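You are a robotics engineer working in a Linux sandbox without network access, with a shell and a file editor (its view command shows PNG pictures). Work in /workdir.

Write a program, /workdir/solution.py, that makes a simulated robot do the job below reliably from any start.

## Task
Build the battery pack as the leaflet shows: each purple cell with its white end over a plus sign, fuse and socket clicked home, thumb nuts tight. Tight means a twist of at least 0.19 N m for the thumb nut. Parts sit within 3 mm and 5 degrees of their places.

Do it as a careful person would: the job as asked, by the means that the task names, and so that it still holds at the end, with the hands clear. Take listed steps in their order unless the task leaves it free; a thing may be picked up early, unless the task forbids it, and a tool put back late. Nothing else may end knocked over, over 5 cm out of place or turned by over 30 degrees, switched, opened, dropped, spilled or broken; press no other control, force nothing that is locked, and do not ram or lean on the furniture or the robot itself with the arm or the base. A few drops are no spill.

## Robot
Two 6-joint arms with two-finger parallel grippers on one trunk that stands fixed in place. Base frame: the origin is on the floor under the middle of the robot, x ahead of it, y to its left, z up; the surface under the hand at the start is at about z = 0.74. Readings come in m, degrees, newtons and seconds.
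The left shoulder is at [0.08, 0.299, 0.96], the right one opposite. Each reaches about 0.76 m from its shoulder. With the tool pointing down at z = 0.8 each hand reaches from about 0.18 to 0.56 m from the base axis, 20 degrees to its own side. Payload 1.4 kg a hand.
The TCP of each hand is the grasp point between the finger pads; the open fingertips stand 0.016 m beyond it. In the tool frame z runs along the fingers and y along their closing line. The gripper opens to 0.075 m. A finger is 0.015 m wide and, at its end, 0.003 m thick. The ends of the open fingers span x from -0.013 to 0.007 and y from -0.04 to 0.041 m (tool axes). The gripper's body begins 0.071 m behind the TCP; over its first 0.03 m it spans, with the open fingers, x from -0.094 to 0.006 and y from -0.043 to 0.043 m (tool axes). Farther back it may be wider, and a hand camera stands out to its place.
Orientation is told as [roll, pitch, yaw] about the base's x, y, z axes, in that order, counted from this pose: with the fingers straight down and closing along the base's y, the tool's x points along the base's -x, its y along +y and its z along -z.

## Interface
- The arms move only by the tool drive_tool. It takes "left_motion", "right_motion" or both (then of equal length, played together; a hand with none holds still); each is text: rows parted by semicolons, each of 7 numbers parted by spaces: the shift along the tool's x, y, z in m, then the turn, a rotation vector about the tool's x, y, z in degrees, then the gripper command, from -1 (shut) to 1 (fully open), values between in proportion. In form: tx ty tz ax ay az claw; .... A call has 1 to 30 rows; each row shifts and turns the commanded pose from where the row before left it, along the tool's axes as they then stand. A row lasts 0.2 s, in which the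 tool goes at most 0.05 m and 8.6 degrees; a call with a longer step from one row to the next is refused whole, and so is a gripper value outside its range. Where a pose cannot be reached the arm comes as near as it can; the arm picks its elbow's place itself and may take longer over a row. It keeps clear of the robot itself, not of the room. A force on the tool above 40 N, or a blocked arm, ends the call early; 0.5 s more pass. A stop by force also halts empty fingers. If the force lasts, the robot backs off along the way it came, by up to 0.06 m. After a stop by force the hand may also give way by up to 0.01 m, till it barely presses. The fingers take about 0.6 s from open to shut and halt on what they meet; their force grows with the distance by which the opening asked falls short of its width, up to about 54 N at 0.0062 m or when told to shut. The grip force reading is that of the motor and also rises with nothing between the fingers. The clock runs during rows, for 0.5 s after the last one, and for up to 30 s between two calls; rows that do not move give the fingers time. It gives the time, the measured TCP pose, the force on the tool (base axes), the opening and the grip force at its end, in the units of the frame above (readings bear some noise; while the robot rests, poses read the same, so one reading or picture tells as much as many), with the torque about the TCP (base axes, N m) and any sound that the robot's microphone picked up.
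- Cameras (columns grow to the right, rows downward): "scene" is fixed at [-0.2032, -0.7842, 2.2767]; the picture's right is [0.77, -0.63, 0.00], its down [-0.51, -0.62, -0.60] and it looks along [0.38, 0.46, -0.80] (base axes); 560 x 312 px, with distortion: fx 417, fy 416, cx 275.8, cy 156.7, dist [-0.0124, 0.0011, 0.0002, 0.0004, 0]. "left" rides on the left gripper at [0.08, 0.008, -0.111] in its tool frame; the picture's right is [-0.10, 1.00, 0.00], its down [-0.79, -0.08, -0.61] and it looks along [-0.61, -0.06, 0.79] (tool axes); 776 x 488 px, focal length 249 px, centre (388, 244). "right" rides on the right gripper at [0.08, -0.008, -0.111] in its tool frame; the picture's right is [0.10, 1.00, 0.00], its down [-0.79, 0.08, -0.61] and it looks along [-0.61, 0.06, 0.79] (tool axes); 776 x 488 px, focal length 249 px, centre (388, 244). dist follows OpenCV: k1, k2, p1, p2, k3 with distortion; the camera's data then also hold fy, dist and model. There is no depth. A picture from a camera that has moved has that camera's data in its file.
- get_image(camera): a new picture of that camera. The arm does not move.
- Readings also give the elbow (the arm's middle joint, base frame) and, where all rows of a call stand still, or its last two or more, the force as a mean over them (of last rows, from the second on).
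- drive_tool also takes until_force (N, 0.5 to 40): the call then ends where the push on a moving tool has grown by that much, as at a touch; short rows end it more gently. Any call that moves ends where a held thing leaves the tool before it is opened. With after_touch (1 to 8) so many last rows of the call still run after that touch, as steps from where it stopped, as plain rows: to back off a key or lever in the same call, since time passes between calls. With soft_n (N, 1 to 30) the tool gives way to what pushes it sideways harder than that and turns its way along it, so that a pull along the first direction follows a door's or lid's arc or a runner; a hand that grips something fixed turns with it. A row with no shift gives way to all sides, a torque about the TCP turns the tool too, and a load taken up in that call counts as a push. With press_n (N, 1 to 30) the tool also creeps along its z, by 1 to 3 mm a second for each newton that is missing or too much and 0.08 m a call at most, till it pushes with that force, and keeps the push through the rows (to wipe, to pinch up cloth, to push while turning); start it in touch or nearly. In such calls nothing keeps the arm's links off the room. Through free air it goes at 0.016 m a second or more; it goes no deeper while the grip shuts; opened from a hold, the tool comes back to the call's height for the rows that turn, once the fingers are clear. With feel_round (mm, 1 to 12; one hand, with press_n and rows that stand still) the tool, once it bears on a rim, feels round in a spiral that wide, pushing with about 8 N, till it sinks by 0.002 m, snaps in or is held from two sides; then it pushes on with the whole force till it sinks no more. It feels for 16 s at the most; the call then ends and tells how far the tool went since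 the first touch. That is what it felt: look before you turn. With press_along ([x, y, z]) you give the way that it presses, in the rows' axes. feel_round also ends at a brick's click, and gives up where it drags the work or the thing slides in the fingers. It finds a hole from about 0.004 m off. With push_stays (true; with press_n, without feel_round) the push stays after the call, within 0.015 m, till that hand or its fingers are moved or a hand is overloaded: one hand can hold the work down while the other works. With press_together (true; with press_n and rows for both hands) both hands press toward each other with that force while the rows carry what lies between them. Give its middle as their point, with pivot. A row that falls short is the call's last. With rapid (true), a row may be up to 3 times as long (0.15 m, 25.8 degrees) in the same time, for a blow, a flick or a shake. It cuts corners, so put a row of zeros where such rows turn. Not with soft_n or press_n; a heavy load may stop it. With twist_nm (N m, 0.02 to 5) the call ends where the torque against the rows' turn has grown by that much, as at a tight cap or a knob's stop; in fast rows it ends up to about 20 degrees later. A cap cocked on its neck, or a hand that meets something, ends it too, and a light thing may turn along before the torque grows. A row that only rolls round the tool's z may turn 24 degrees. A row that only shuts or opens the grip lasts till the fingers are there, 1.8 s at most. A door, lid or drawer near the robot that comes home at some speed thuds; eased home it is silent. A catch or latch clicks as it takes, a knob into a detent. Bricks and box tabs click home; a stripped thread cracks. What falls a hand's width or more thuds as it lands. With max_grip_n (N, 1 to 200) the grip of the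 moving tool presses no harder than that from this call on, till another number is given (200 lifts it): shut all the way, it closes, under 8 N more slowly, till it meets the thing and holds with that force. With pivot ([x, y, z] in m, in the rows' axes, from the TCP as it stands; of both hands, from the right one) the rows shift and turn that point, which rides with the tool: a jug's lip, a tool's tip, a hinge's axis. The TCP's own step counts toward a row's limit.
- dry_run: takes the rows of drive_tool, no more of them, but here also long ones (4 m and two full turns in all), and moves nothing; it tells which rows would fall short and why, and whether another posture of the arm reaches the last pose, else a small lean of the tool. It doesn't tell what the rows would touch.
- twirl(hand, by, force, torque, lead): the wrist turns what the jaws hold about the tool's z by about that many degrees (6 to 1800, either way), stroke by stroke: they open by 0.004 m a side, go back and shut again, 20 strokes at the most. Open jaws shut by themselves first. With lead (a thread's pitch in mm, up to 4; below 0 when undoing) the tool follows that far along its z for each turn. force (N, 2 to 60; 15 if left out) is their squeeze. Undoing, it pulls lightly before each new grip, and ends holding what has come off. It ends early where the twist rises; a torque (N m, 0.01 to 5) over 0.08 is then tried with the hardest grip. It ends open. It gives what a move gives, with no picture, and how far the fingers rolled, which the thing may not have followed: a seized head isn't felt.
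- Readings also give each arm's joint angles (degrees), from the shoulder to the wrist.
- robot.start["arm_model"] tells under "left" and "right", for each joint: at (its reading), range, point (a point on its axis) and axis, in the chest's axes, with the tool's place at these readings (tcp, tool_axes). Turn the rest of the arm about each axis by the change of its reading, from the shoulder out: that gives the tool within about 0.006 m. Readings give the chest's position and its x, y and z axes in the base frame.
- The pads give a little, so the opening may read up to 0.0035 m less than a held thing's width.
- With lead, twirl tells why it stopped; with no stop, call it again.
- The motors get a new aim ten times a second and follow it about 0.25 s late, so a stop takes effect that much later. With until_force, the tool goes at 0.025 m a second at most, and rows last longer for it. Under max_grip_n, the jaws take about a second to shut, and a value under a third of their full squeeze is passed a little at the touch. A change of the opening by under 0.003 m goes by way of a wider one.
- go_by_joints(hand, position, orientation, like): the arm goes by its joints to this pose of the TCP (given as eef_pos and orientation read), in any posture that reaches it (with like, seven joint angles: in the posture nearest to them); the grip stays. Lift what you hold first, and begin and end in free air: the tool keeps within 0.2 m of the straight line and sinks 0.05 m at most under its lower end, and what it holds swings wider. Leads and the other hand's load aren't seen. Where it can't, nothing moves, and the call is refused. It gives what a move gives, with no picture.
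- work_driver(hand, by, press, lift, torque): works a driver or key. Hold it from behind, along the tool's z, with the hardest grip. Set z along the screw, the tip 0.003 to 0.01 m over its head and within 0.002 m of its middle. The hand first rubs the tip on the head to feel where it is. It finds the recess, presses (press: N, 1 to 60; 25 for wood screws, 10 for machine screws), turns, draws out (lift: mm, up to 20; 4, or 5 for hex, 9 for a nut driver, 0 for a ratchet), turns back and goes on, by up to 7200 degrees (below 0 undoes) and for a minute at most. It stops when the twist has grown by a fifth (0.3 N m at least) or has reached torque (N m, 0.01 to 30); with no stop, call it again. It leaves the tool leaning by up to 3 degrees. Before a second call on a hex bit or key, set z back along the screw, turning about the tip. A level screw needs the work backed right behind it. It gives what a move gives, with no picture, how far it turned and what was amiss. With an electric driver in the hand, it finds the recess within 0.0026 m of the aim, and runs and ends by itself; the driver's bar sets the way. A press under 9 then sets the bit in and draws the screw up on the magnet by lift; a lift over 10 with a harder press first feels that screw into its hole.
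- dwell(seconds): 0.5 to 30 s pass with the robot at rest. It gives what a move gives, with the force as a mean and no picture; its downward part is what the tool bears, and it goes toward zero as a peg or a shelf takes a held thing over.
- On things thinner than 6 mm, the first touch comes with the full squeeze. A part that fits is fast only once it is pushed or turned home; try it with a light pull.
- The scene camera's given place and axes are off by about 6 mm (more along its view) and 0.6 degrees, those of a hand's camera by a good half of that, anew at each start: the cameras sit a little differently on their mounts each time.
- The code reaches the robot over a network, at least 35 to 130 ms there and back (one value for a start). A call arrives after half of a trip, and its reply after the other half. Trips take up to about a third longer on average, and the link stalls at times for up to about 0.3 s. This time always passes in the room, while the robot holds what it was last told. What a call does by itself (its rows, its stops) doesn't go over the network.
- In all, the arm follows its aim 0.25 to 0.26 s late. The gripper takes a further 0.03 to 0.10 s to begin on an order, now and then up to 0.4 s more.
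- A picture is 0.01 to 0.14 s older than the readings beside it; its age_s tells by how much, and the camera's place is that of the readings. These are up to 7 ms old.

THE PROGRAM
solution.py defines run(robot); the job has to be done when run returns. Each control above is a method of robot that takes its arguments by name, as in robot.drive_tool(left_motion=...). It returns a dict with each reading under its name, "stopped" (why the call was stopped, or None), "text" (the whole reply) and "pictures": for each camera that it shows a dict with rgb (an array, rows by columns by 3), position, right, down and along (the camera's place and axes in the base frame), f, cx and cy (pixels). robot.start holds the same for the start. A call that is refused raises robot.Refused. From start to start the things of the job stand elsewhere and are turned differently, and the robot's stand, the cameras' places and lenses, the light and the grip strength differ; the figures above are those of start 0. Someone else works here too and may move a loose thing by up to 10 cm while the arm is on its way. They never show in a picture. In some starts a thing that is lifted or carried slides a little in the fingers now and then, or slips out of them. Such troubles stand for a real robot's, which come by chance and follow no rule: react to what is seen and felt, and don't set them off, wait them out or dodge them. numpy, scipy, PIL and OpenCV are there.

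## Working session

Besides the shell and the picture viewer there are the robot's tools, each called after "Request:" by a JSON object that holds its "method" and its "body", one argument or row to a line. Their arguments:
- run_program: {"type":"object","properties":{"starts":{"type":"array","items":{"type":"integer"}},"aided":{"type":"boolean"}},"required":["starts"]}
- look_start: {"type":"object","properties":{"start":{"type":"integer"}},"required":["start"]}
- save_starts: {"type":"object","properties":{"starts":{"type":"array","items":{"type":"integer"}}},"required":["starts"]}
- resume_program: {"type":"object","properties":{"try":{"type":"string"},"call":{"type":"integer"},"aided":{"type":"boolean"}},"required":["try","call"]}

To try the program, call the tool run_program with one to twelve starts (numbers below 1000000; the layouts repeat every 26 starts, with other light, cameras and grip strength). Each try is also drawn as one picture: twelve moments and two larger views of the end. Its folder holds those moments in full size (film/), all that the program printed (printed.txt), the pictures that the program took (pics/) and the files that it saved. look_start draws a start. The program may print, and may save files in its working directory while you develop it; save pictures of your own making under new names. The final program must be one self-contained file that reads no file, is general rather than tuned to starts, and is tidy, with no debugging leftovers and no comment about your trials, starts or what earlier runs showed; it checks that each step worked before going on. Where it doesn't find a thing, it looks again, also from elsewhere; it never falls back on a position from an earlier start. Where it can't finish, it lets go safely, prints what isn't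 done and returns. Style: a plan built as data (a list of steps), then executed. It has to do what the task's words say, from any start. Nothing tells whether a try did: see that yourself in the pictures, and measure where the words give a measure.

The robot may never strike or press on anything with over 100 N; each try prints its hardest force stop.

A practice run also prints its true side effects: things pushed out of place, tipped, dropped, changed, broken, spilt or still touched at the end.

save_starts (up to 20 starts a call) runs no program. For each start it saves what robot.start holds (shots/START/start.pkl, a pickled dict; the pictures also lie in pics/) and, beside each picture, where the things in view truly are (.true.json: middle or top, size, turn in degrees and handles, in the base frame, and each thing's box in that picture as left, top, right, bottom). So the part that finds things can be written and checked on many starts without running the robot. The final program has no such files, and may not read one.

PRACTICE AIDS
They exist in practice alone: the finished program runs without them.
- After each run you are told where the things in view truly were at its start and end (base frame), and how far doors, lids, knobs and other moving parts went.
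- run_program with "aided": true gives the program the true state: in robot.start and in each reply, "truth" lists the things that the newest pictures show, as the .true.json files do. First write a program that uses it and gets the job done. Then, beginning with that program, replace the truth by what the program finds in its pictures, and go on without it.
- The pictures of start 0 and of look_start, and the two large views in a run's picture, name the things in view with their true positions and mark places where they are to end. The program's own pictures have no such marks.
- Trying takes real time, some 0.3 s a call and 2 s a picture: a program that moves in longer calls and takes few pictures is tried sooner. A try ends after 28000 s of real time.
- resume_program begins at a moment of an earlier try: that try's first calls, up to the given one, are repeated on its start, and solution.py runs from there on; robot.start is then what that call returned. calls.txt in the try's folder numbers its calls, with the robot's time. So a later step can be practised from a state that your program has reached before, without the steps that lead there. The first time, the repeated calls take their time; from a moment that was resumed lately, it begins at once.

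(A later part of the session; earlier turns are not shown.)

```bash
cd /workdir/dev; cat src/d_hand.py src/e_parts.py
```

```text
from b_arm import *  # dev
from c_vision import *  # dev

# ---------------------------------------------------------------- the hand

FULL_GAP = 75.0
TIP = 16.0
# Sections of a finger: tool z, front x, outer and inner face counted from half the gap.
FINGER_SECTIONS = ((TIP, -5.4, 2.74, 0.13), (2, -18, 5.24, 0.13), (-11, -29.8, 7.63, 0.96),
                   (-40, -56.4, 19.84, 2.88), (-54, -72, 28, 3.0))
FINGER_BACK = 5.65
FINGER_CORNERS = 16


def hand_shape(gap):
    solids = [box((-94, 3), (-42, 42), (-66, -85), "hand", 0),
              box((-80, -7), (-39, 39), (-85, -104), "hand", 0),
              rod(2, (-43, 0), 31, (-100, -210), "hand", 0)]
    for side in (1, -1):
        for k in range(4):
            corners = [(x, side * (gap / 2 + y), z) for z, front, outer, inner in FINGER_SECTIONS[k:k + 2]
                       for x, y in ((front, inner), (FINGER_BACK, inner), (FINGER_BACK, outer), (front, inner + 1.5))]
            edges = [(0, 4), (2, 6)] * (k < 3) + [(0, 1), (1, 2), (2, 3), (3, 0)] * (k == 0)
            solids.append(hull(corners, "hand", edges, 1.5))
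        solids.append(box((-80, 7), (0, side * (gap / 2 + 29)), (-54, -72), "hand", 0))
    return Shape(solids)


@functools.lru_cache(maxsize=64)
def hand_points(gap):
    """Points on the hand and its camera, the fingers' corners last; a fourth column has the room that each needs."""
    points = [grid(np.linspace(-95, 8, 6), np.linspace(-43, 43, 5), (-58, -100)),
              grid((-78, -35, 7), (-gap / 2 - 29, gap / 2 + 29), (-54, -72)),
              grid((70, 95), (-20, 0, 20), (-104, -132)), grid((20, 45), (-15, 15), -116),
              grid((-75, -43, -11), (-31, 0, 31), (-140, -190))]
    corners = []
    for side in (1, -1):
        rings = [[(x, side * (gap / 2 + y), z) for x, y in (
            (front, inner), (FINGER_BACK, inner), (FINGER_BACK, outer), (front / 2, 0.8 * outer), (front, inner + 1.5))]
            for z, front, outer, inner in FINGER_SECTIONS]
        corners += [np.array(ring)[[2, 4]] for ring in rings[:4]]
        points += [rings[0], along(*rings[0][:2], 2.5)[0], along(rings[0][2], rings[0][4], 2.5)[0]]
        for step, lower, upper in zip((2.5, 4, 8, 12), rings, rings[1:]):
            points += [along(a, b, step)[0] for a, b in zip(lower, upper)]
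    points = np.vstack(points + corners)
    return np.c_[points, 0.04 * np.hypot(points[:, 0], points[:, 2] - TIP)]


def reported_camera(picture):
    axes = Rotation.from_matrix(np.array([picture[k] for k in ("right", "down", "along")]).T).as_matrix()
    return pose(np.array(picture["position"]) * 1000 - BENCH_Z * Z, axes)


class Arm:
    """One arm. Its poses are true poses: the readings, corrected by the calibration."""

    def __init__(self, robot, side):
        self.robot, self.side = robot, side
        self.sign = 1 if side == "left" else -1
        self.model = Kinematics(robot.start, side)
        self.offsets, self.give, self.base = np.zeros(6), USUAL_GIVE, np.eye(4)
        self.read(robot.start)
        self.told_mount = inv(self.model.forward(self.joints)) @ reported_camera(robot.start["pictures"][side])
        self.mount, self.balance, self.sharpness = self.told_mount, np.ones(3, np.float32), 1.0
        self.aim, self.lag, self.error = self.joints, np.zeros(6), np.eye(4)
        self.opening = FULL_GAP

    def read(self, reply):
        name = self.side + "_"
        axes = Rotation.from_euler("xyz", reply[name + "orientation"], degrees=True).as_matrix()
        told = pose(np.array(reply[name + "eef_pos"]) * 1000 - BENCH_Z * Z, axes) @ POINTING_DOWN
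        self.joints = self.model.inverse(told)
        self.gap = reply[name + "finger_gap"] * 1000
        self.force = np.array(reply[name + "wrist_force"])
        self.moment = np.array(reply[name + "moment"])
        self.stopped, self.text = reply["stopped"], reply["text"]
        if self.stopped or "sound" in self.text or "heard" in self.text or "microphone" in self.text or "click" in self.text: log("    TEXT", self.stopped, "|", [l for l in self.text.split("\n") if not l.startswith(("left_", "right_", "chest", "clock"))])  # dev

    def tool_at(self, joints):
        return self.base @ self.model.forward(joints + self.offsets + self.give * self.model.weight_torques(joints))

    def joints_for(self, tools):
        joints = self.model.inverse(inv(self.base) @ tools) - self.offsets
        return joints - self.give * self.model.weight_torques(joints)

    @property
    def tool(self):
        return self.tool_at(self.joints)

    def send(self, aims, **options):
        """Plays one row for each joint aim. Tells whether they all ran."""
        tools = self.model.forward(np.vstack([self.aim, aims]))
        claw = np.clip(2 * self.opening / FULL_GAP - 1, -1, 1)
        rows = [" ".join(f"{v:.6f}" for v in (*step[:3, 3] / 1000, *np.degrees(rotvec(step)), claw))
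                for step in inv(tools[:-1]) @ tools[1:]]
        for first in range(0, len(rows), 30):
            motion = {self.side + "_motion": "; ".join(rows[first:first + 30])}
            self.read(self.robot.drive_tool(**motion, **options))
            if self.stopped:
                self.aim = self.joints
                return False
        self.aim = aims[-1]
        return True

    def follow(self, waypoints, pace=30.0, **options):
        """Goes through joint waypoints, at some `pace` mm a row at most, starting and ending smoothly."""
        corners = np.vstack([self.aim, np.atleast_2d(waypoints) + self.lag])
        fine = np.vstack([np.linspace(a, b, 8, endpoint=False) for a, b in zip(corners, corners[1:])] + [corners[-1]])
        tools = self.model.forward(fine)
        steps = inv(tools[:-1]) @ tools[1:]
        turns = np.degrees(Rotation.from_matrix(steps[:, :3, :3]).magnitude())
        rows = np.maximum(np.linalg.norm(steps[:, :3, 3], axis=1) / pace, turns / min(7.5, pace / 3))
        rows = np.r_[0, np.cumsum(rows + 1e-9)]
        count = int(np.ceil(rows[-1])) + 4
        speeds = np.minimum(1, (np.minimum(np.arange(count), np.arange(count)[::-1]) + 0.5) / 3.5)
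        marks = np.cumsum(speeds) / speeds.sum() * rows[-1]
        return self.send(np.array([np.interp(marks, rows, column) for column in fine.T]).T, **options)

    def glide(self, target, pace=8.0, **options):
        """Goes straight to a tool pose; what the way has sideways is done first."""
        start = self.tool_at(self.aim - self.lag)
        way = difference(target, start)
        sinking = way[2] < -2 * np.hypot(*way[:2])
        shares = np.linspace(0.1, 1, 10)[:, None] * np.ones(6)
        if sinking:
            shares[:, [0, 1, 3, 4, 5]] = np.minimum(2 * shares[:, :1], 1)
        joints = self.joints_for(np.array([nudged(start, share * way) for share in shares]))
        return self.follow(np.clip(joints, JOINT_LOW, JOINT_HIGH), pace, **options)

    def learn_lag(self, trust):
        """After a free descent: notes how far the joints stay behind their aim."""
        self.lag = self.lag + trust * (self.aim - self.joints - self.lag)

    def grip(self, opening, **options):
        self.opening = opening
        return self.send([self.aim], **options)

    def look(self):
        picture = self.robot.get_image(camera=self.side)["pictures"][self.side]
        view = View(picture, None)
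        view.arm, view.gap = self, self.gap
        view.joints = self.model.inverse(reported_camera(picture) @ inv(self.told_mount))
        self.situate(view)
        return view

    def situate(self, view):
        view.camera = self.tool_at(view.joints) @ self.mount
        view.balance = self.balance
        view.riders = [(hand_shape(view.gap), inv(self.mount))]
from c_vision import *  # dev

# ---------------------------------------------------------------- the housing
# Its frame: the origin under the middle of its jig, x toward the blue wall, y toward the cell bay.

JIG_LIFT = 2.0
FLOOR = 7.6
CELL_YS = 118.2 - 22.22 * np.arange(8)
PLUS_SIDES = (1, 1, -1, -1, 1, 1, -1, -1)
STUDS = grid((27.25, -27.25), (144.1, -144.1))


def housing_shape():
    solids = [box((-58.4, 58.4), (-176.2, 176.2), (0, 3), "base", 6),
              box((-40, 40), (-131, 130.9), (3, FLOOR), "floor", 0),
              box((-42.9, 42.9), (139.1, 157.2), (3, 41.4), "plastic", 3),
              box((-42.9, 42.9), (-157.2, -131), (3, 41.4), "plastic", 3),
              box((-42.9, 42.9), (130.9, 139.1), (3, 26.5), "plastic"),
              box((-40, 40), (-54.7, -50), (FLOOR, 26.5), "plastic"),
              box((-40, 40), (-58.3, -54.7), (FLOOR, 34.8), "plastic"),
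              box((0, 4.9), (-124.8, -64.6), (FLOOR, 19.5), "plastic"),
              box((-36.4, -8), (-80, -69.2), (FLOOR, 20.3), "ink", 2),
              box((-40, -19.6), (-91.4, -89.2), (FLOOR, 23.8), "plastic", 2),
              box((-40, -19.6), (-118.3, -116.1), (FLOOR, 23.8), "plastic", 2),
              box((-21.8, -19.6), (-118.3, -89.2), (FLOOR, 23.8), "plastic", 2)]
    for s, paint in ((1, "blue"), (-1, "red")):
        solids += [box((s * 40.9, s * 42.9), (-131, 130.9), (3, 29.7), "plastic", 5),
                   box((s * 39.8, s * 41), (-131, 130.9), (3, 28.2), "plastic", 0),
                   box((s * 40.9, s * 43), (-50, 130.9), (26.9, 29.8), paint, 5),
                   box((s * 39.7, s * 39.8), (-50, 130.9), (20.6, 28), paint, 5),
                   box((s * 10.8, s * 42.9), (130.9, 139.1), (26.5, 41.5), "plastic", 3),
                   box((s * 10.8, s * 40), (-54.7, -50), (26.5, 34.7), "plastic", 3),
                   box((-50, 50), (s * 158, s * 169.5), (3, 15.1), "ink")]
        solids += [box((s * 43.5, s * 55), (t * 133.7, t * 158), (3, 15.1), "ink") for t in (1, -1)]
    solids += [rod(2, stud, 2.95, (41.4, 57.4), "steel", 2) for stud in STUDS]
    for y in (-68.3, -120.6):
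        solids += [rod(2, (31, y), 4.8, (FLOOR, 19.5), "plastic", 2), rod(2, (31, y), 1.8, (19.5, 27), "plastic", 0)]
    solids += [box((-32.4, 32.4), (y - 1.2, y + 1.2), (FLOOR, 17.4), "plastic", 5)
               for y in np.r_[CELL_YS + 11.11, CELL_YS[-1] - 11.11]]
    for y, s in zip(CELL_YS, PLUS_SIDES):
        solids += [box((s * 4.2, s * 31), (y - 7.9, y + 7.9), (FLOOR, FLOOR + 0.1), "ink", 3),
                   box((s * 8.4, s * 18.9), (y - 1.2, y + 1.2), (FLOOR, FLOOR + 0.15), "white", 2.5),
                   box((s * 12.4, s * 14.8), (y - 5.3, y + 5.3), (FLOOR, FLOOR + 0.2), "white", 2.5)]
    return Shape(solids)


HOUSING = housing_shape()
HOUSING_PATTERN = (
    (2, (RED,), 30, grid(-42, np.arange(-46, 128, 8))),
    (-1, (RED,), 30, grid((-42, -54, -30), np.arange(-130, -55, 10))),
    (1, (GREY, PALE), 41, grid((-36, -12, 12, 36), (-150, -137, 143, 152))),
    (1, (BLACK, DARK), 14, np.vstack([grid(np.arange(-45, 46, 15), (-164, 164)), grid(-50, (-150, -140, 140, 150))])),
    (1, (BLACK, DARK), 8, np.array([(s * x, y) for y, s in zip(CELL_YS, PLUS_SIDES) for x in (22, 27)])),
    (-1, (BENCH,), 20, grid((-30, 0, 25), np.arange(-150, 151, 30))))


# ---------------------------------------------------------------- the parts
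# Each has its origin in its middle, and its axes as they are when it sits in the housing.

UPRIGHT = np.eye(4)
HALF_TURNS = (UPRIGHT, turn(Z, 180))


class Kind:
    """A kind of thing.

    rests: the ways it can lie on the bench. twins: the turns that leave it the same.
    likenesses: the turns that leave it looking much the same. holds: where fingers can take it,
    as (closing axis, width, how far the fingertips pass the points, points)."""

    def __init__(self, name, solids, rests=(UPRIGHT,), twins=(UPRIGHT,), likenesses=(UPRIGHT,),
                 holds=(), unseen=(), spin=None):
        self.name, self.shape, self.body = name, Shape(solids), Shape(solids + list(unseen))
        self.rests = [shift(z=-apply(rest, self.body.corners)[:, 2].min()) @ rest for rest in rests]
        self.twins, self.likenesses, self.holds, self.spin = np.array(twins), likenesses, holds, spin
        self.tint = PAINTS[solids[0].paint][1][0]
        self.size = np.ptp(self.body.corners, axis=0)

    def skin(self):
        """Points on the surface, with a fourth column for the room that they need."""
        points = np.vstack([self.body.corners, self.body.points[::2]])
        points = points[np.unique(np.round(points / 3), axis=0, return_index=True)[1]]
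        return np.c_[points, np.zeros(len(points))]

    def pattern(self, rest):
        """What the overhead maps show of it, and around it, when it lies that way."""
        corners = apply(rest, self.shape.corners)
        low, high = corners.min(0), corners.max(0)
        step = 2.0 if self.size.max() < 100 else 4.0
        spots = grid(*[np.arange(a - 12.3, b + 12, step) for a, b in zip(low[:2], high[:2])])
        eye = inv(rest) @ shift(z=2000)
        reach, solid, _ = self.shape.cast(eye[:3, 3], np.c_[spots, np.full(len(spots), -2000)] @ eye[:3, :3].T)
        on, paints = np.isfinite(reach), self.shape.paints[solid]

        def entry(weight, tints, chosen, height):
            points = np.random.default_rng(0).permutation(spots[chosen])[:30]
            return weight, tints, 6 * round(height / 6 + 0.3), points

        entries = []
        for paint in dict.fromkeys(self.shape.paints):
            chosen = on & (paints == paint)
            if not entries and chosen.sum() < 4:
                entries.append(entry(1, (self.tint,), on, high[2] / 2))
            elif chosen.sum() >= 4 and PAINTS[paint][1][0] != UNSEEN:
                height = np.median(2000 * (1 - reach[chosen]))
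                entries.append(entry(0.4 if entries else 1, PAINTS[paint][1][:1], chosen, height))
        apart = cKDTree(spots[on]).query(spots)[0]
        around = (apart > 4) & (apart < 11)
        ground = tuple({BENCH, PALE, BLACK} - {self.tint})
        return entries + [entry(-0.5, (self.tint,), around, entries[0][2] - 2), entry(0.4, ground, around, 0)]


def plate(paint, tabs, strips):
    solids = [box((-2.6, 2.6), (-89.6, 89.6), (-16, 16), paint)]
    solids += [box((-2.7, 2.7), (y - 4.2, y + 4.2), (0, 16.1), "steel", 3) for y in tabs]
    solids += [box((-2.75, 2.75), strip, (-13, 0.5), "steel") for strip in strips]
    return Kind(paint + " plate", solids, rests=(UPRIGHT, turn(Y, 90)), twins=HALF_TURNS,
                holds=[(X, 5.2, 5, grid(0, np.arange(-78, 79, 26), 11.5)),
                       (Z, 32, 1.5, grid((-0.5, 0.5), np.arange(-60, 61, 30), 0))])


BLUE_PLATE = plate("blue", (-44.4, 44.4), ((-86, -2.8), (2.8, 86)))
RED_PLATE = plate("red", (-66.7, 0, 66.7), ((-86.2, -47.3), (-41.7, 41.7), (47.3, 86.2)))
CELL = Kind(
    "cell",
    [rod(0, (0, 0), 9.2, (-32.6, 20), "purple"), rod(0, (0, 0), 9.2, (20, 32.6), "white"),
     rod(0, (0, 0), 6.6, (-32.6, -32.7), "slate")],
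    rests=(UPRIGHT, turn(Y, -90), turn(Y, 90)), twins=turn(X, np.arange(-32, 33, 8)), likenesses=HALF_TURNS, spin=X,
    holds=[(Y, 18.4, 4.5, grid((0, -9, 9, -18, 18, -26, 26), 0, 0)), (X, 65.3, 4, grid(0, 0, 0))])
BAR = Kind(
    "bar", [box((-10, 10), (-96.3, 96.3), (-6.9, 6.9), "slate")],
    rests=(UPRIGHT, turn(Y, 90)), twins=(*HALF_TURNS, turn(X, 180), turn(Y, 180)),
    holds=[(X, 20, 5, grid(0, np.arange(-72, 73, 24), (-1.5, 1.5))),
           (Z, 14, 4, grid((-3, 3), np.arange(-48, 49, 24), 0))])
FUSE = Kind(
    "fuse",
    [box((-13.1, 13.1), (-4.2, 4.2), (-3.7, 15), "orange", 2),
     *(box((s * 3, s * 10.3), (-0.65, 0.65), (-15, -3.7), "steel", 2) for s in (1, -1))],
    rests=(turn(X, 90), turn(X, 180), turn(Y, 90)), twins=HALF_TURNS,
    likenesses=[shift(z=5.6) @ flip @ shift(z=-5.6) for flip in turn(Y, np.array([0, 90, 180, 270]))],
    holds=[(X, 26.2, 3.5, grid(0, (0, -1.5, 1.5), (5, 8))), (Y, 8.4, 4, grid(0, 0, (7, 10))),
           (Z, 30, 2, grid((-6.5, 6.5), 0, 0))])
SOCKET = Kind(
    "socket",
    [box((-8, 8), (-11.1, 11.1), (-15.9, 15.9), "yellow", 2),
     hull([(*corner, z) for z in (15, 16) for corner in ((-6, 0), (4, 6), (4, -6))], "ink", ((3, 4), (4, 5), (5, 3)), 1),
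     *(rod(0, (y, -6.2), 2.3, (-8, -8.1), "ink") for y in (-3.8, 3.8))],
    rests=(UPRIGHT, turn(Y, 90), turn(X, 90)), likenesses=(*HALF_TURNS, turn(X, 180), turn(Y, 180)),
    holds=[(Y, 22.2, 4, grid(0, 0, (0, 7, 11))), (X, 16, 4, grid(0, 0, (0, 7, 11))), (Z, 31.8, 4, grid(0, 0, 0))])
BOARD = Kind(
    "board",
    [box((-19, 19), (-32, 32), (-10, -8.4), "green", 3), box((-10.5, 9.5), (-12, 12), (-8.4, 9.8), "steel", 2),
     *(rod(2, (13, y), 2.7, (-8.4, -8.3), "hole", 1.5) for y in (-26, 26)),
     *(box(x, y, (-8.4, -7), "ink", 2) for x, y in (
         ((-14, -4), (18, 28)), ((0, 4), (19, 25)), ((-14.7, -9), (-24, -18)), ((-5.7, 0), (-24, -18))))],
    likenesses=HALF_TURNS, holds=[(Y, 24, 4.5, grid(-0.5, 0, (1, 4))), (X, 20, 4.5, grid(-0.5, 0, (1, 4)))])
LID = Kind(
    "lid",
    [box((-7.1, 7.1), (-48.8, 48.8), (-2.2, 18.3), "ink", 3),
     *(rod(2, stud, 7.1, (-6.5, -3), "white", 1.5) for stud in STUDS),
     *(rod(2, stud, 3.6, (-3, -2.9), "hole", 1.5) for stud in STUDS)],
    unseen=[box((-43.5, 43.5), (-157, 157), (-6.5, -3.2), "hole", 12),
            *(box((s * 40.5, s * 43.5), (-129, 129), (-18.5, -6.5), "hole", 12) for s in (1, -1))],
    twins=HALF_TURNS, holds=[(X, 14.2, 5, grid(0, (0, -18, 18, -36, 36), 8))])
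NUT = Kind(
    "nut",
    [rod(2, (0, 0), 12.9, (-2.2, 7.5), "brass", 2), rod(2, (0, 0), 6.5, (-7.5, -2.2), "brass", 2),
     rod(2, (0, 0), 3.3, (7.5, 7.6), "bore", 1.5), rod(2, (0, 0), 3.3, (-7.6, -7.5), "bore", 1.5)],
    rests=(UPRIGHT, turn(X, 180), turn(X, 90)), twins=turn(Z, np.arange(0, 360, 10)), spin=Z,
    holds=[(Y, 25.8, 5, grid(0, 0, (3, 5))), (Y, 24, 5, grid((-4.5, 4.5), 0, (3, 6)))])
MAT = Kind(
    "mat",
    [box((-71, 71), (-99, 99), (0, 6), "ink", 6), box((23, 54), (-16.5, -5.5), (6, 19.5), "slate", 3),
     *(box((15, 60), (y - 3, y + 3), (6, 12.5), "slate", 3) for y in (42, 78))], likenesses=HALF_TURNS)
TRAY = Kind(
    "tray",
    [box((-81, 81), (-87.5, 87.5), (0, 4), "ink", 6),
     *(box((-78, 78), (y - 2.2, y + 2.2), (4, 7), "slate", 8) for y in (-72, -54, -30, -12, 12, 30, 54, 72))],
    likenesses=(UPRIGHT, turn(Z, 90)))
RACK = Kind("rack", [box((-22.5, 22.5), (-70, 70), (-21, -16), "base", 8),
                     *(box((s * 3.2, s * 6.5), (-65, 65), (-16, -7.5), "base", 8) for s in (1, -1))])
CASE = Kind("housing", HOUSING.solids)
```

```bash
cd /workdir/dev; sed -n 46,85p src/c_vision.py; cat src/f_calib.py src/g_scene.py
```

```text
    def pixels(self, local):
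        return local[..., :2] / np.maximum(local[..., 2:], 1e-6) * self.focal + self.centre

    def project(self, points):
        return self.pixels(apply(inv(self.camera), points))

    def rays(self, pixels):
        flat = (np.asarray(pixels) - self.centre) / self.focal
        return np.concatenate([flat, np.ones_like(flat[..., :1])], -1)

    def on_level(self, pixels, height):
        """Where the pixels' rays meet the level plane at that height."""
        rays = self.rays(pixels) @ self.camera[:3, :3].T
        return self.camera[:3, 3] + rays * (height - self.camera[2, 3]) / np.minimum(rays[..., 2:], -1e-6)

    def inside(self, pixels, margin=3):
        return ((pixels > margin) & (pixels < np.array(self.rgb.shape[1::-1]) - 1 - margin)).all(-1)

    def sample(self, pixels):
        if not pixels.size:
            return np.zeros((*pixels.shape[:-1], 3))
        pixels = pixels.astype(np.float32)
        return cv2.remap(self.rgb, pixels[..., 0], pixels[..., 1], cv2.INTER_LINEAR,
                         borderMode=cv2.BORDER_REPLICATE).astype(np.float32)

    def tints(self):
        """The kind of colour at each pixel."""
        hue, saturation, value = cv2.split(cv2.cvtColor(self.rgb * self.balance / 185, cv2.COLOR_RGB2HSV))
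        bluish = (hue > 192) & (hue < 232)
        vivid = (saturation > 0.42) & (value > 0.22)
        rules = {RED: vivid & ((hue < 11) | (hue > 335)),
                 ORANGE: vivid & (hue < 31),
                 YELLOW: vivid & (hue < 64),
                 GREEN: (saturation > 0.25) & (value > 0.2) & (hue > 108) & (hue < 175),
                 PURPLE: (saturation > 0.25) & (value > 0.22) & (hue > 245) & (hue < 310),
                 BLUE: vivid & (hue > 200) & (hue < 245) & (saturation > 0.63),
                 BLACK: value < 0.2,
                 BENCH: bluish & (saturation > 0.27) & (value > 0.5),
                 DARK: (value < 0.55) & (saturation < 0.36),
from d_hand import *  # dev
from e_parts import *  # dev

# ---------------------------------------------------------------- calibration

EDGE_NOISE = 1.0


def moved_to(information, origin, pivot):
    """The information of a nudge about `origin`, for a nudge about `pivot`."""
    lever = np.eye(6)
    lever[:3, 3:] = np.cross(origin - pivot, np.eye(3))
    return lever.T @ information @ lever


def measure_mount(arm, views):
    """Finds from the fingers' outlines how the camera sits on the hand; gives how well it is known."""
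    prior = stiffness(3.5, 0.4)

    def finger_edges(mount, reach):
        found = []
        for view in views:
            bare = copy.copy(view)
            bare.camera, bare.riders = np.eye(4), []
            edges = Edges(bare, hand_shape(view.gap), inv(mount))
            edges.search(inv(mount), reach)
            found.append(edges)
        return found

    def settle(mount):
        for reach in (7, 4, 2.5, 1.5):
            found = finger_edges(mount, reach)
            for scale in (0.8 * reach, 0.5 * reach, 0.5 * reach):
                hand, told = inv(mount), arm.told_mount[:3, :3]
                terms = [edges.equations(hand, scale) for edges in found]
                lever = np.eye(6)
                lever[:3, 3:] = np.cross(hand[:3, 3], np.eye(3))
                lever = -lever @ np.kron(np.eye(2), told.T)
                information = lever.T @ sum(t[0] for t in terms) @ lever / EDGE_NOISE ** 2 + prior
                pull = lever.T @ sum(t[1] for t in terms) / EDGE_NOISE ** 2 + prior @ difference(arm.told_mount, mount)
                mount = nudged(mount, np.linalg.solve(information, pull))
        return sum(edges.support(inv(mount)) for edges in found), mount, information

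    starts = [arm.told_mount @ shift(x, y) for x, y in ((0, 0), (4, 0), (-4, 0), (0, 5), (0, -5))]
    _, arm.mount, information = max(map(settle, starts), key=lambda result: result[0])
    return information


def fit_housing(view, guess, enough):
    """The housing's pose in one view. Its ribs repeat, so other guesses are tried till the fit is good enough."""
    fits = []
    for x, y in ((0, 0), (0, 11), (0, -11), (0, 24), (0, -24), (10, 0), (-10, 0)):
        fits.append(Fit([view], HOUSING, guess @ shift(x, y), stiffness(12, 3), reaches=(7, 4, 2.5, 1.5), most=450))
        if fits[-1].share > enough or fits[0].count < 250:
            break
    return max(fits, key=lambda fit: fit.share)


class Calibration:
    """The housing's pose and each arm's errors, such that they explain all sightings of the housing."""

    WOBBLE = np.linalg.inv(stiffness(0.6, 0.1))

    def __init__(self, arms, mount_information, housing):
        self.arms, self.housing = arms, housing
        self.sightings, self.shares = {arm: [] for arm in arms}, {arm: [] for arm in arms}
        self.first_housing, self.first_mounts = housing, {arm: arm.mount for arm in arms}
        blocks = [stiffness(np.array([50, 50, 0.01]), np.array([0.001, 0.001, 10]))]
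        for arm in arms:
            blocks += [np.diag(OFFSET_SPREAD ** -2.0), np.diag(GIVE_SPREAD ** -2.0), mount_information[arm],
                       stiffness(np.array([1.5, 1.5, 5]), np.array([0.3, 0.3, 0.01]))]
        self.prior = block_diag(*blocks)
        self.values = np.zeros(len(self.prior))

    def adopt(self, values):
        self.housing = nudged(self.first_housing, values[:6])
        for arm, own in zip(self.arms, values[6:].reshape(-1, 4, 6)):
            arm.offsets, arm.give = own[0], USUAL_GIVE + own[1]
            arm.mount = nudged(self.first_mounts[arm], own[2])
            arm.base = nudged(shift(*arm.model.foot), own[3]) @ shift(*-arm.model.foot)

    def add(self, view, fit):
        information = moved_to(fit.information / EDGE_NOISE ** 2, fit.pose[:3, 3], view.camera[:3, 3])
        spread = np.linalg.inv(information + stiffness(100, 30)) + self.WOBBLE
        view.sighting = inv(fit.pose) @ view.camera, self.WOBBLE @ np.linalg.inv(spread)
        self.sightings[view.arm].append((view.joints, view.sighting[0], np.linalg.cholesky(np.linalg.inv(spread)).T))
        self.shares[view.arm].append(fit.share)
        view.arm.sharpness = np.median(self.shares[view.arm])
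        self.solve()

    def take(self, views):
        """Adds the views that show the housing, those from postures like known ones first; sets all their cameras."""
        def strangeness(view):
            return min(np.abs(view.joints - sighting[0]).max() for sighting in self.sightings[view.arm])

        for _ in range(2):
            waiting = [view for view in views if not view.sighting]
            while waiting:
                view = waiting.pop(np.argmin([strangeness(view) for view in waiting]))
                self.situate(view)
                if (view.tints_at(apply(self.housing, grid(0, range(-150, 151, 50), 20))) != UNSEEN).sum() > 1:
                    fit = fit_housing(view, self.housing, view.arm.sharpness * 0.85)
                    note("   take", view.arm.side, fit.share, fit.count, difference(fit.pose, self.housing) * [1, 1, 1, 57, 57, 57])  # dev
                    if fit.share > view.arm.sharpness * 0.8 and fit.support > 130:
                        self.add(view, fit)
        for view in views:
            self.situate(view)

    def misses(self, arm):
        joints, cameras, roots = map(np.array, zip(*self.sightings[arm]))
        return np.einsum("nij,nj->ni", roots, difference(arm.tool_at(joints) @ arm.mount, self.housing @ cameras))

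    def solve(self):
        for _ in range(2):
            normal, pull = self.prior.copy(), -self.prior @ self.values
            for number, arm in enumerate(self.arms):
                if not self.sightings[arm]:
                    continue
                own = np.r_[0:6, 6 + 24 * number:30 + 24 * number]
                trials = []
                for change in np.vstack([np.eye(len(self.values))[own] * 1e-4, np.zeros(len(self.values))]):
                    self.adopt(self.values + change)
                    trials.append(self.misses(arm))
                miss = trials[-1]
                size = (miss ** 2).sum(1, keepdims=True)
                weight = 1 / np.sqrt(1 + size / max(15, 2 * np.median(size), size[-1, 0] * (len(size) < 4)))
                jacobian = ((np.array(trials[:-1]) - miss) * weight).reshape(len(own), -1) / 1e-4
                normal[np.ix_(own, own)] += jacobian @ jacobian.T
                pull[own] -= jacobian @ (miss * weight).ravel()
            self.values = self.values + np.linalg.solve(normal, pull)
            self.adopt(self.values)

    def situate(self, view):
        """Sets the view's camera pose from the calibration and from what the view itself shows of the housing."""
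        view.arm.situate(view)
        if view.sighting:
            camera, gain = view.sighting
            view.camera = nudged(view.camera, gain @ difference(self.housing @ camera, view.camera))
from f_calib import *  # dev

# ---------------------------------------------------------------- the scene and ways through it

STAND_X = 130.0
WHOLE_BENCH = (STAND_X, -750), (800, 520)


class Trouble(Exception):
    """A step went wrong."""


class Thing:
    """A thing on the bench. Its score tells how well it has been seen there."""

    def __init__(self, kind, at, score=0.0):
        self.kind, self.pose, self.score = kind, at, score

    @property
    def place(self):
        return self.pose[:3, 3]

    def bounds(self):
        middle = apply(self.pose, self.kind.body.bounds.mean(0))
        half = np.abs(self.pose[:3, :3]) @ self.kind.size / 2
        return middle - half, middle + half

    def distance(self, points):
        return self.kind.body.distance(apply(inv(self.pose), points))


class Scene:
    """What stands on the bench: things of known shape, and a map of the heights of all else."""

    def __init__(self):
        self.things, self.area, self.corner, self.heights, self.bare = [], None, None, None, None

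    def chart(self, views, least_height):
        """Maps the bench's edges, the tall things that stand around, and how far it is bare round each spot."""
        def square(cells):
            return np.ones((cells, cells), np.uint8)

        overhead = Overhead(views, *WHOLE_BENCH, 5.0)
        heights = np.full((len(overhead.x), len(overhead.y)), 300, np.float32)
        for level, view in itertools.product((160, 120, 90, 60, 30, 0), views):
            bench = (overhead.layer(view, level) == BENCH).astype(np.uint8)
            heights[cv2.morphologyEx(bench, cv2.MORPH_OPEN, square(5)) > 0] = level
        heights[overhead.share((BLACK, PURPLE), 0) > 0.6] = 0
        bare = (overhead.share((BENCH,), 0) > 0.6).astype(np.uint8)
        wide = cv2.morphologyEx(bare, cv2.MORPH_OPEN, square(4))
        front, left = np.flatnonzero(wide.sum(1) > 15)[0], np.flatnonzero(wide.sum(0) > 8)[-1]
        heights[:front + 8], heights[:, left - 6:] = 0, 0
        for thing in self.things:
            cells = np.column_stack(overhead.cells(apply(thing.pose, thing.kind.body.corners))[::-1])
            cv2.fillConvexPoly(heights, cv2.convexHull(cells.astype(np.int32)), 0)
        heights = cv2.morphologyEx(heights * (heights > 60), cv2.MORPH_OPEN, square(11))
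        self.heights = np.maximum(cv2.morphologyEx(heights, cv2.MORPH_CLOSE, square(13)), least_height)
        self.bare = overhead.step * cv2.distanceTransform(np.pad(bare[1:-1, 1:-1], 1), cv2.DIST_L2, 3)
        self.area, self.corner = Overhead([], *WHOLE_BENCH, overhead.step), (overhead.x[front], overhead.y[left])

    def around(self, place, reach, skip=()):
        """The shapes and poses of the things near a place."""
        return [(thing.kind.shape, thing.pose) for thing in self.things
                if thing not in skip and thing.kind not in (MAT, TRAY)
                and np.linalg.norm(np.clip(place, *thing.bounds()) - place) < reach]

    def on_bench(self, place):
        return place[0] > self.corner[0] and place[1] < self.corner[1]

    def ground(self, place):
        """The height of the bench, or of the mat or tray on it."""
        return max([0.0] + [thing.kind.body.solids[0].corners[:, 2].max() for thing in self.things
                            if thing.kind in (MAT, TRAY) and thing.distance([[*place[:2], thing.place[2] + 2]])[0] < 0])

    def clearance(self, frames, points, skip=(), enough=15.0):
        """For each frame: the room that points riding on it have, beyond what they need."""
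        frames = np.reshape(frames, (-1, 4, 4))
        world = (points[:, :3] @ frames[:, :3, :3].transpose(0, 2, 1) + frames[:, None, :3, 3]).astype(np.float32)
        room = np.minimum(world[..., 2], np.maximum(world[..., 0] - STAND_X, world[..., 2] - 250))
        if self.area:
            room = np.minimum(room, world[..., 2] - self.heights[self.area.cells(world)])
        room = (room - points[:, 3]).min(1, initial=enough)
        frame, point = np.nonzero((world[..., 2] < 75 + enough) & (room > -3)[:, None])
        world = world[frame, point]
        for thing in self.things:
            if thing not in skip:
                low, high = thing.bounds()
                near = np.flatnonzero(((world > low - enough - 8) & (world < high + enough + 8)).all(1))
                for batch in np.array_split(near, len(near) // 4000 + 1) if len(near) else ():
                    distance = thing.distance(world[batch])
                    np.minimum.at(room, frame[batch], distance - points[point[batch], 3])
        return room

    def raised(self, arm, joints, height):
        """Joints with the tool at least at that height; it is drawn in where the arm is too short."""
        tool = arm.tool_at(joints)
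        rise = max(height - tool[2, 3], 0)
        inward = unit((arm.model.foot - tool[:3, 3]) * [1, 1, 0])
        options = arm.joints_for(np.array([shift(*rise * (Z + k * inward)) @ tool for k in (0, 0.15, 0.3, 0.6)]))
        return np.clip(options[np.argmax(np.minimum(slack(options), 1))], JOINT_LOW, JOINT_HIGH)

    def way(self, arm, goal, points, skip=(), last_drop=0.0):
        """The lowest joint waypoints to the goal that keep the points clear of everything."""
        start = arm.aim - arm.lag
        above = self.raised(arm, goal, arm.tool_at(goal)[2, 3] + last_drop)
        best = None
        for height in (0, 50, 70, 90, 115, 145, 180, 220):
            corners = [self.raised(arm, start, height), self.raised(arm, above, height)]
            count = int(np.abs(corners[1] - corners[0]).max() / 1.5) + 2
            room = self.clearance(arm.tool_at(np.linspace(*corners, count)), points, skip).min()
            if best is None or room > best[0]:
                best = room, corners
            if room >= 12:
                break
        room, corners = best
        if room < 0:
            raise Trouble("there is no free way for the %s arm" % arm.side)
        rising = [self.raised(arm, start, z) for z in np.arange(arm.tool_at(start)[2, 3], height, 25)[1:]]
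        sinking = [self.raised(arm, goal, z) for z in np.arange(arm.tool_at(goal)[2, 3], height, 25)[1:]]
        return np.array(rising + corners + sinking[::-1] + [goal])

    def viewpoints(self, arm, target, spots):
        """Free joint poses in which the target lies at one of the spots of the tool's frame."""
        bearing = heading(target - arm.model.foot)
        turns = np.array([tool_pose(target, bearing + yaw, forward)
                          for yaw in range(-100, 101, 20) for forward in (-15, 0, 15, 30, 42, 54)])
        tools = np.concatenate([turns @ shift(*-np.array(spot, float)) for spot in spots])
        joints = arm.joints_for(tools)
        good = np.flatnonzero(slack(joints) > 5)
        good = good[self.clearance(tools[good], hand_points(FULL_GAP)) >= 14]
        return joints[good], tools[good] @ arm.mount
```

```bash
cd /workdir/dev; cat src/h_find.py src/i_survey.py
```

```text
from g_scene import *  # dev

# ---------------------------------------------------------------- finding things


def quality(fit):
    return np.sqrt(fit.share * fit.agreement) * min(1.0, fit.count / 40)


def best_views(views, place, count):
    """Views that show a place from near by, and from different sides."""
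    views = [view for view in views if view.tints_at(place) != UNSEEN]
    ways = np.array([view.camera[:3, 3] - place for view in views]).reshape(-1, 3)
    cost = np.log(np.linalg.norm(ways, axis=1)) + 1.5 * np.maximum(0.75 - unit(ways)[:, 2], 0)
    chosen = []
    while len(chosen) < min(count, len(views)):
        chosen.append(cost.argmin())
        cost += 0.5 * np.exp(-np.sum((unit(ways) - unit(ways[chosen[-1]])) ** 2, 1) / 0.2)
        cost[chosen[-1]] = np.inf
    return [views[i] for i in chosen]


def tipped_by(kind, at, rest):
    """The turn, as a rotation vector, that would bring the thing to lie in that way."""
    ups = (at @ kind.twins)[:, :3, :3] @ rest[2, :3]
    up = ups[ups[:, 2].argmax()]
    return unit(np.cross(up, Z) + 1e-9 * X) * np.arccos(np.clip(up[2], -1, 1))


def squared_up(kind, at):
    """The pose with a round thing's free turn taken out, and made level if it nearly is."""
    if kind.spin is not None:
        options = at @ turn(kind.spin, np.arange(0, 360, 0.5))
        at = options[(20 * options[:, 2, 2] + options[:, 0, 0] + 20 * options[:, 2, 0] * (kind is NUT)).argmax()]
    tip = min((tipped_by(kind, at, rest) for rest in kind.rests), key=np.linalg.norm)
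    return nudged(at, np.r_[0, 0, 0, tip]) if np.linalg.norm(tip) * kind.size.max() < 2.2 else at


def locate(scene, thing, views, mm=8.0, degrees=8.0, doubt=True, rise=4.0):
    """The best fit of a thing near its pose. In doubt, it may also be tipped, or turned so that it looks alike.

    The fit's score also asks that the thing rests on something, and favours its usual way of lying."""
    kind = thing.kind
    others = scene.around(thing.place, 40 + kind.size.max() / 2, [thing])
    lean = degrees if kind.holds else 0.3
    prior = stiffness(np.array([mm, mm, rise if kind.holds else 1.5]), np.array([lean, lean, degrees]))

    def attempt(at):
        fit = Fit(views, kind.shape, at, prior, others, (4.5, 3, 1.5), 160 if len(views) > 2 else 300, 1.6 * mm)
        skin = apply(fit.pose, kind.skin[:, :3])
        gap = min([skin[:, 2].min()] + [other.distance(skin).min() for other in scene.things if other is not thing])
        fit.score = quality(fit) / (1 + (max(gap - 3, -4 - skin[:, 2].min(), 0) / 8) ** 2)
        fit.score *= 1 if np.linalg.norm(tipped_by(kind, fit.pose, kind.rests[0])) < 1 else 0.9
        return fit

    best = attempt(thing.pose)
    if doubt and best.score > 0.15:
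        fits = [best] + [attempt(best.pose @ other) for other in kind.likenesses[1:]]
        note("    alike", kind.name, np.round([fit.score for fit in fits], 2).tolist())  # dev
        best = max(fits, key=lambda fit: fit.score)
        if 0.3 < best.score < 0.6 and kind.size.max() < 100:
            tipped = [attempt(nudged(best.pose, np.r_[0, 0, 2, 0.3 * axis])) for axis in (X, -X, Y, -Y)]
            best = max([best] + tipped, key=lambda fit: fit.score)
    best.pose = squared_up(kind, best.pose)
    return best


def clash(thing, others):
    """Whether one of the others, of the same colour, is where the thing would be."""
    kind = thing.kind
    core = apply(thing.pose, np.outer((0, -0.3, 0.3), kind.size * (kind.size == kind.size.max())) + 2 * Z)
    return any(other.kind.tint == kind.tint and bool(other.kind.holds) == bool(kind.holds)
               and other.distance(core).min() < 0.5 for other in others)


def guesses(scene, overhead, kind, count):
    """Things of a kind as the overhead maps suggest them, the likeliest first."""
    small, rated = kind.size.max() < 100, []
    for k, rest in enumerate(kind.rests):
        yaws = np.arange(0, 360, 8 if small else 3)
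        for match, at in overhead.search(kind.pattern(rest), yaws, count + (15 if small else 80), 16):
            if match > 0.3 and scene.on_bench(at[:3, 3]):
                mistakable = kind.tint in (BLACK, DARK) and any(
                    thing.kind in (MAT, TRAY, CASE) and thing.distance(at[None, :3, 3] + 3 * Z)[0] < 6
                    for thing in scene.things)
                rated.append((match - 0.25 * (k > 0) - 0.3 * mistakable, shift(z=scene.ground(at[:3, 3])) @ at @ rest))
    return [Thing(kind, at) for _, at in sorted(rated, key=lambda entry: -entry[0])]


def find(scene, overhead, wanted):
    """Looks in the overhead maps for things that the scene lacks; `wanted` tells how many there are of each kind.

    Gives the things that it has found, which it adds to the scene."""
    def lacking(kind, more=()):
        return wanted[kind] - sum(thing.kind is kind for thing in (*scene.things, *more))

    scored, sure, found = [], [], []
    for kind in filter(lacking, wanted):
        tries = 2 * lacking(kind) + 5
        for thing in guesses(scene, overhead, kind, wanted[kind]):
            views = best_views(overhead.views, thing.place, 5)
            if tries and lacking(kind, sure) and views and not clash(thing, scene.things + sure):
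                fit = locate(scene, thing, views)
                thing.pose, thing.score, tries = fit.pose, fit.score, tries - 1
                scored.append(thing)
                note("  ", kind.name, fit.share, fit.agreement, fit.score, fit.count, fit.pose[:3, 3].round())  # dev
                if fit.score > (0.7 if kind.size.max() < 100 else 0.55) and not clash(thing, sure):
                    sure.append(thing)
    for thing in sorted(scored, key=lambda thing: -thing.score):
        if thing.score > 0.38 and lacking(thing.kind) and not clash(thing, scene.things):
            found.append(thing)
            scene.things.append(thing)
    return found
from h_find import *  # dev

# ---------------------------------------------------------------- looking round

# Rows of places for the first look round: x, and how far the hand tips forward.
NEAR_ROWS = ((250, -8), (370, 0))
FAR_ROWS = ((470, 15), (520, 30))
WORK_DEPTH = 300.0
TALLEST_PART = 42.0
SWEEP_YS = {"left": (410, 200, 0), "right": (-500, -290, -90)}
INVENTORY = ({MAT: 1, TRAY: 1}, {BAR: 1, LID: 1},
             {RED_PLATE: 1, BLUE_PLATE: 1, CELL: 8, FUSE: 1, NUT: 4, SOCKET: 1, BOARD: 1})
JOINT_WEIGHTS = np.array([2, 1.5, 1, 1, 1, 0.7])


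def spot_housing(views):
    """The view that shows the housing best, and the fit to it."""
    matches = [(*match, view) for view in views for match in
               Overhead([view], (300, -420), (720, 320)).search(HOUSING_PATTERN, np.arange(-20, 21, 2), 1, 0)]
    fits = [(view, fit_housing(view, at, 0.75)) for _, at, view in sorted(matches, key=lambda match: -match[0])[:3]]
    note("   spot", [(round(f.share, 2), f.count, f.pose[:3, 3].round()) for v, f in fits])  # dev
    fits = [(view, fit) for view, fit in fits if fit.share > 0.5 and fit.support > 150]
    return max(fits, key=lambda pair: pair[1].share * pair[1].support, default=None)


class Lookout:
    """Moves the arms about with empty hands, and keeps the scene true to what their cameras show."""

    def __init__(self, robot):
        self.arms = [Arm(robot, side) for side in ("left", "right")]
        self.scene, self.housing, self.working = Scene(), None, None

    def go(self, arm, joints, points=None, skip=(), last_drop=0.0):
        """Takes an arm to a joint pose, once the other arm is out of its way."""
        if self.working not in (None, arm):
            self.park()
        self.working = arm
        points = hand_points(FULL_GAP) if points is None else points
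        if not arm.follow(self.scene.way(arm, joints, points, skip, last_drop), 36):
            raise Trouble("the %s arm was stopped on its way: %s" % (arm.side, arm.stopped))

    def park(self):
        arm = self.working
        if arm:
            self.go(arm, arm.joints_for(tool_pose((230, 470 * arm.sign, 230), 40 * arm.sign)))
            self.working = None

    def sweep(self, arm, rows, farthest=np.inf, aside=0.0):
        """Pictures from rows of places high above the bench; each is drawn back till it is in reach."""
        views = []
        for k, y in enumerate(np.add(SWEEP_YS[arm.side], aside)):
            for x, forward in rows[::(-1) ** k]:
                yaw = 0.4 * heading((x, y) - arm.model.foot[:2])
                joints = arm.joints_for(np.array([tool_pose((min(x, farthest) - back, y, 190), yaw, forward)
                                                  for back in range(0, 200, 10)]))
                if (slack(joints) > 6).any():
                    arm.opening = (75, 50, 25, 8)[len(views) % 4]
                    self.go(arm, joints[(slack(joints) > 6).argmax()])
                    views.append(arm.look())
        arm.opening = FULL_GAP
        return views

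    def first_look(self, arm):
        """An arm's first pictures. Gives them, how well its camera's seat is known, and its best sight of the housing."""
        views = self.sweep(arm, NEAR_ROWS)
        arm.balance, information = colour_balance(views), measure_mount(arm, views)
        for view in views:
            arm.situate(view)
        glimpse = Scene()
        glimpse.chart(views, 0)
        for aside in (0, -70 * arm.sign, 70 * arm.sign):
            views += self.sweep(arm, FAR_ROWS, glimpse.corner[0] + WORK_DEPTH, aside)
            sighting = spot_housing(views)
            if sighting:
                return views, information, sighting
        raise Trouble("the housing was not found")

    def circle_housing(self, arm, seen):
        """Pictures of the housing from postures as unlike as can be, to each other and to those seen from."""
        options = np.vstack([self.scene.viewpoints(arm, apply(self.housing.pose, (0, y, 15)),
                                                   [(40, 0, 70), (45, 0, 130), (50, 0, 200)])[0] for y in (-90, 0, 90)])
        chosen, views = [], []
        for _ in range(9):
            apart = np.linalg.norm((options[:, None] - (seen + chosen)) * JOINT_WEIGHTS, axis=2).min(1)
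            chosen.append(options[apart.argmax()])
        while chosen:
            self.go(arm, chosen.pop(np.abs(chosen - arm.joints).sum(1).argmin()))
            views.append(arm.look())
        return views

    def survey(self):
        """Calibrates the arms and finds all things."""
        views, mounts, sightings = zip(*map(self.first_look, self.arms))
        views, first = sum(views, []), sightings[0][1].pose
        calibration = Calibration(self.arms, dict(zip(self.arms, mounts)),
                                  shift(*first[:2, 3], JIG_LIFT) @ turn(Z, heading(first[:3, 0])))
        for view, fit in sightings:
            calibration.add(view, fit)
        calibration.take(views)
        self.housing = Thing(CASE, calibration.housing)
        self.scene.things.append(self.housing)
        self.scene.chart(views, TALLEST_PART)
        self.area = (self.scene.corner[0] - 40, WHOLE_BENCH[0][1]), (self.housing.place[0] + 190, self.scene.corner[1] + 40)
        for arm in self.arms[::-1]:
            views += self.circle_housing(arm, [view.joints for view in views if view.arm is arm])
        calibration.take(views)
        self.housing.pose = calibration.housing
        log("H", self.housing.place, heading(self.housing.pose[:3, 0]), [(len(calibration.sightings[a]), np.sqrt((calibration.misses(a) ** 2).mean()).round(2), round(a.sharpness, 2)) for a in self.arms])  # dev
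        overhead = Overhead(views, *self.area)
        for wanted in INVENTORY * 2:
            find(self.scene, overhead, wanted)
        self.scene.things += [Thing(RACK, thing.pose) for thing in self.scene.things
                              if thing.kind in (RED_PLATE, BLUE_PLATE) and thing.place[2] > 18]
        self.scene.chart(views, 0)
        log("found", len(self.scene.things), " ".join("%s%.2f" % (t.kind.name[:3], t.score) for t in self.scene.things))  # dev
        self.views = views  # dev
```

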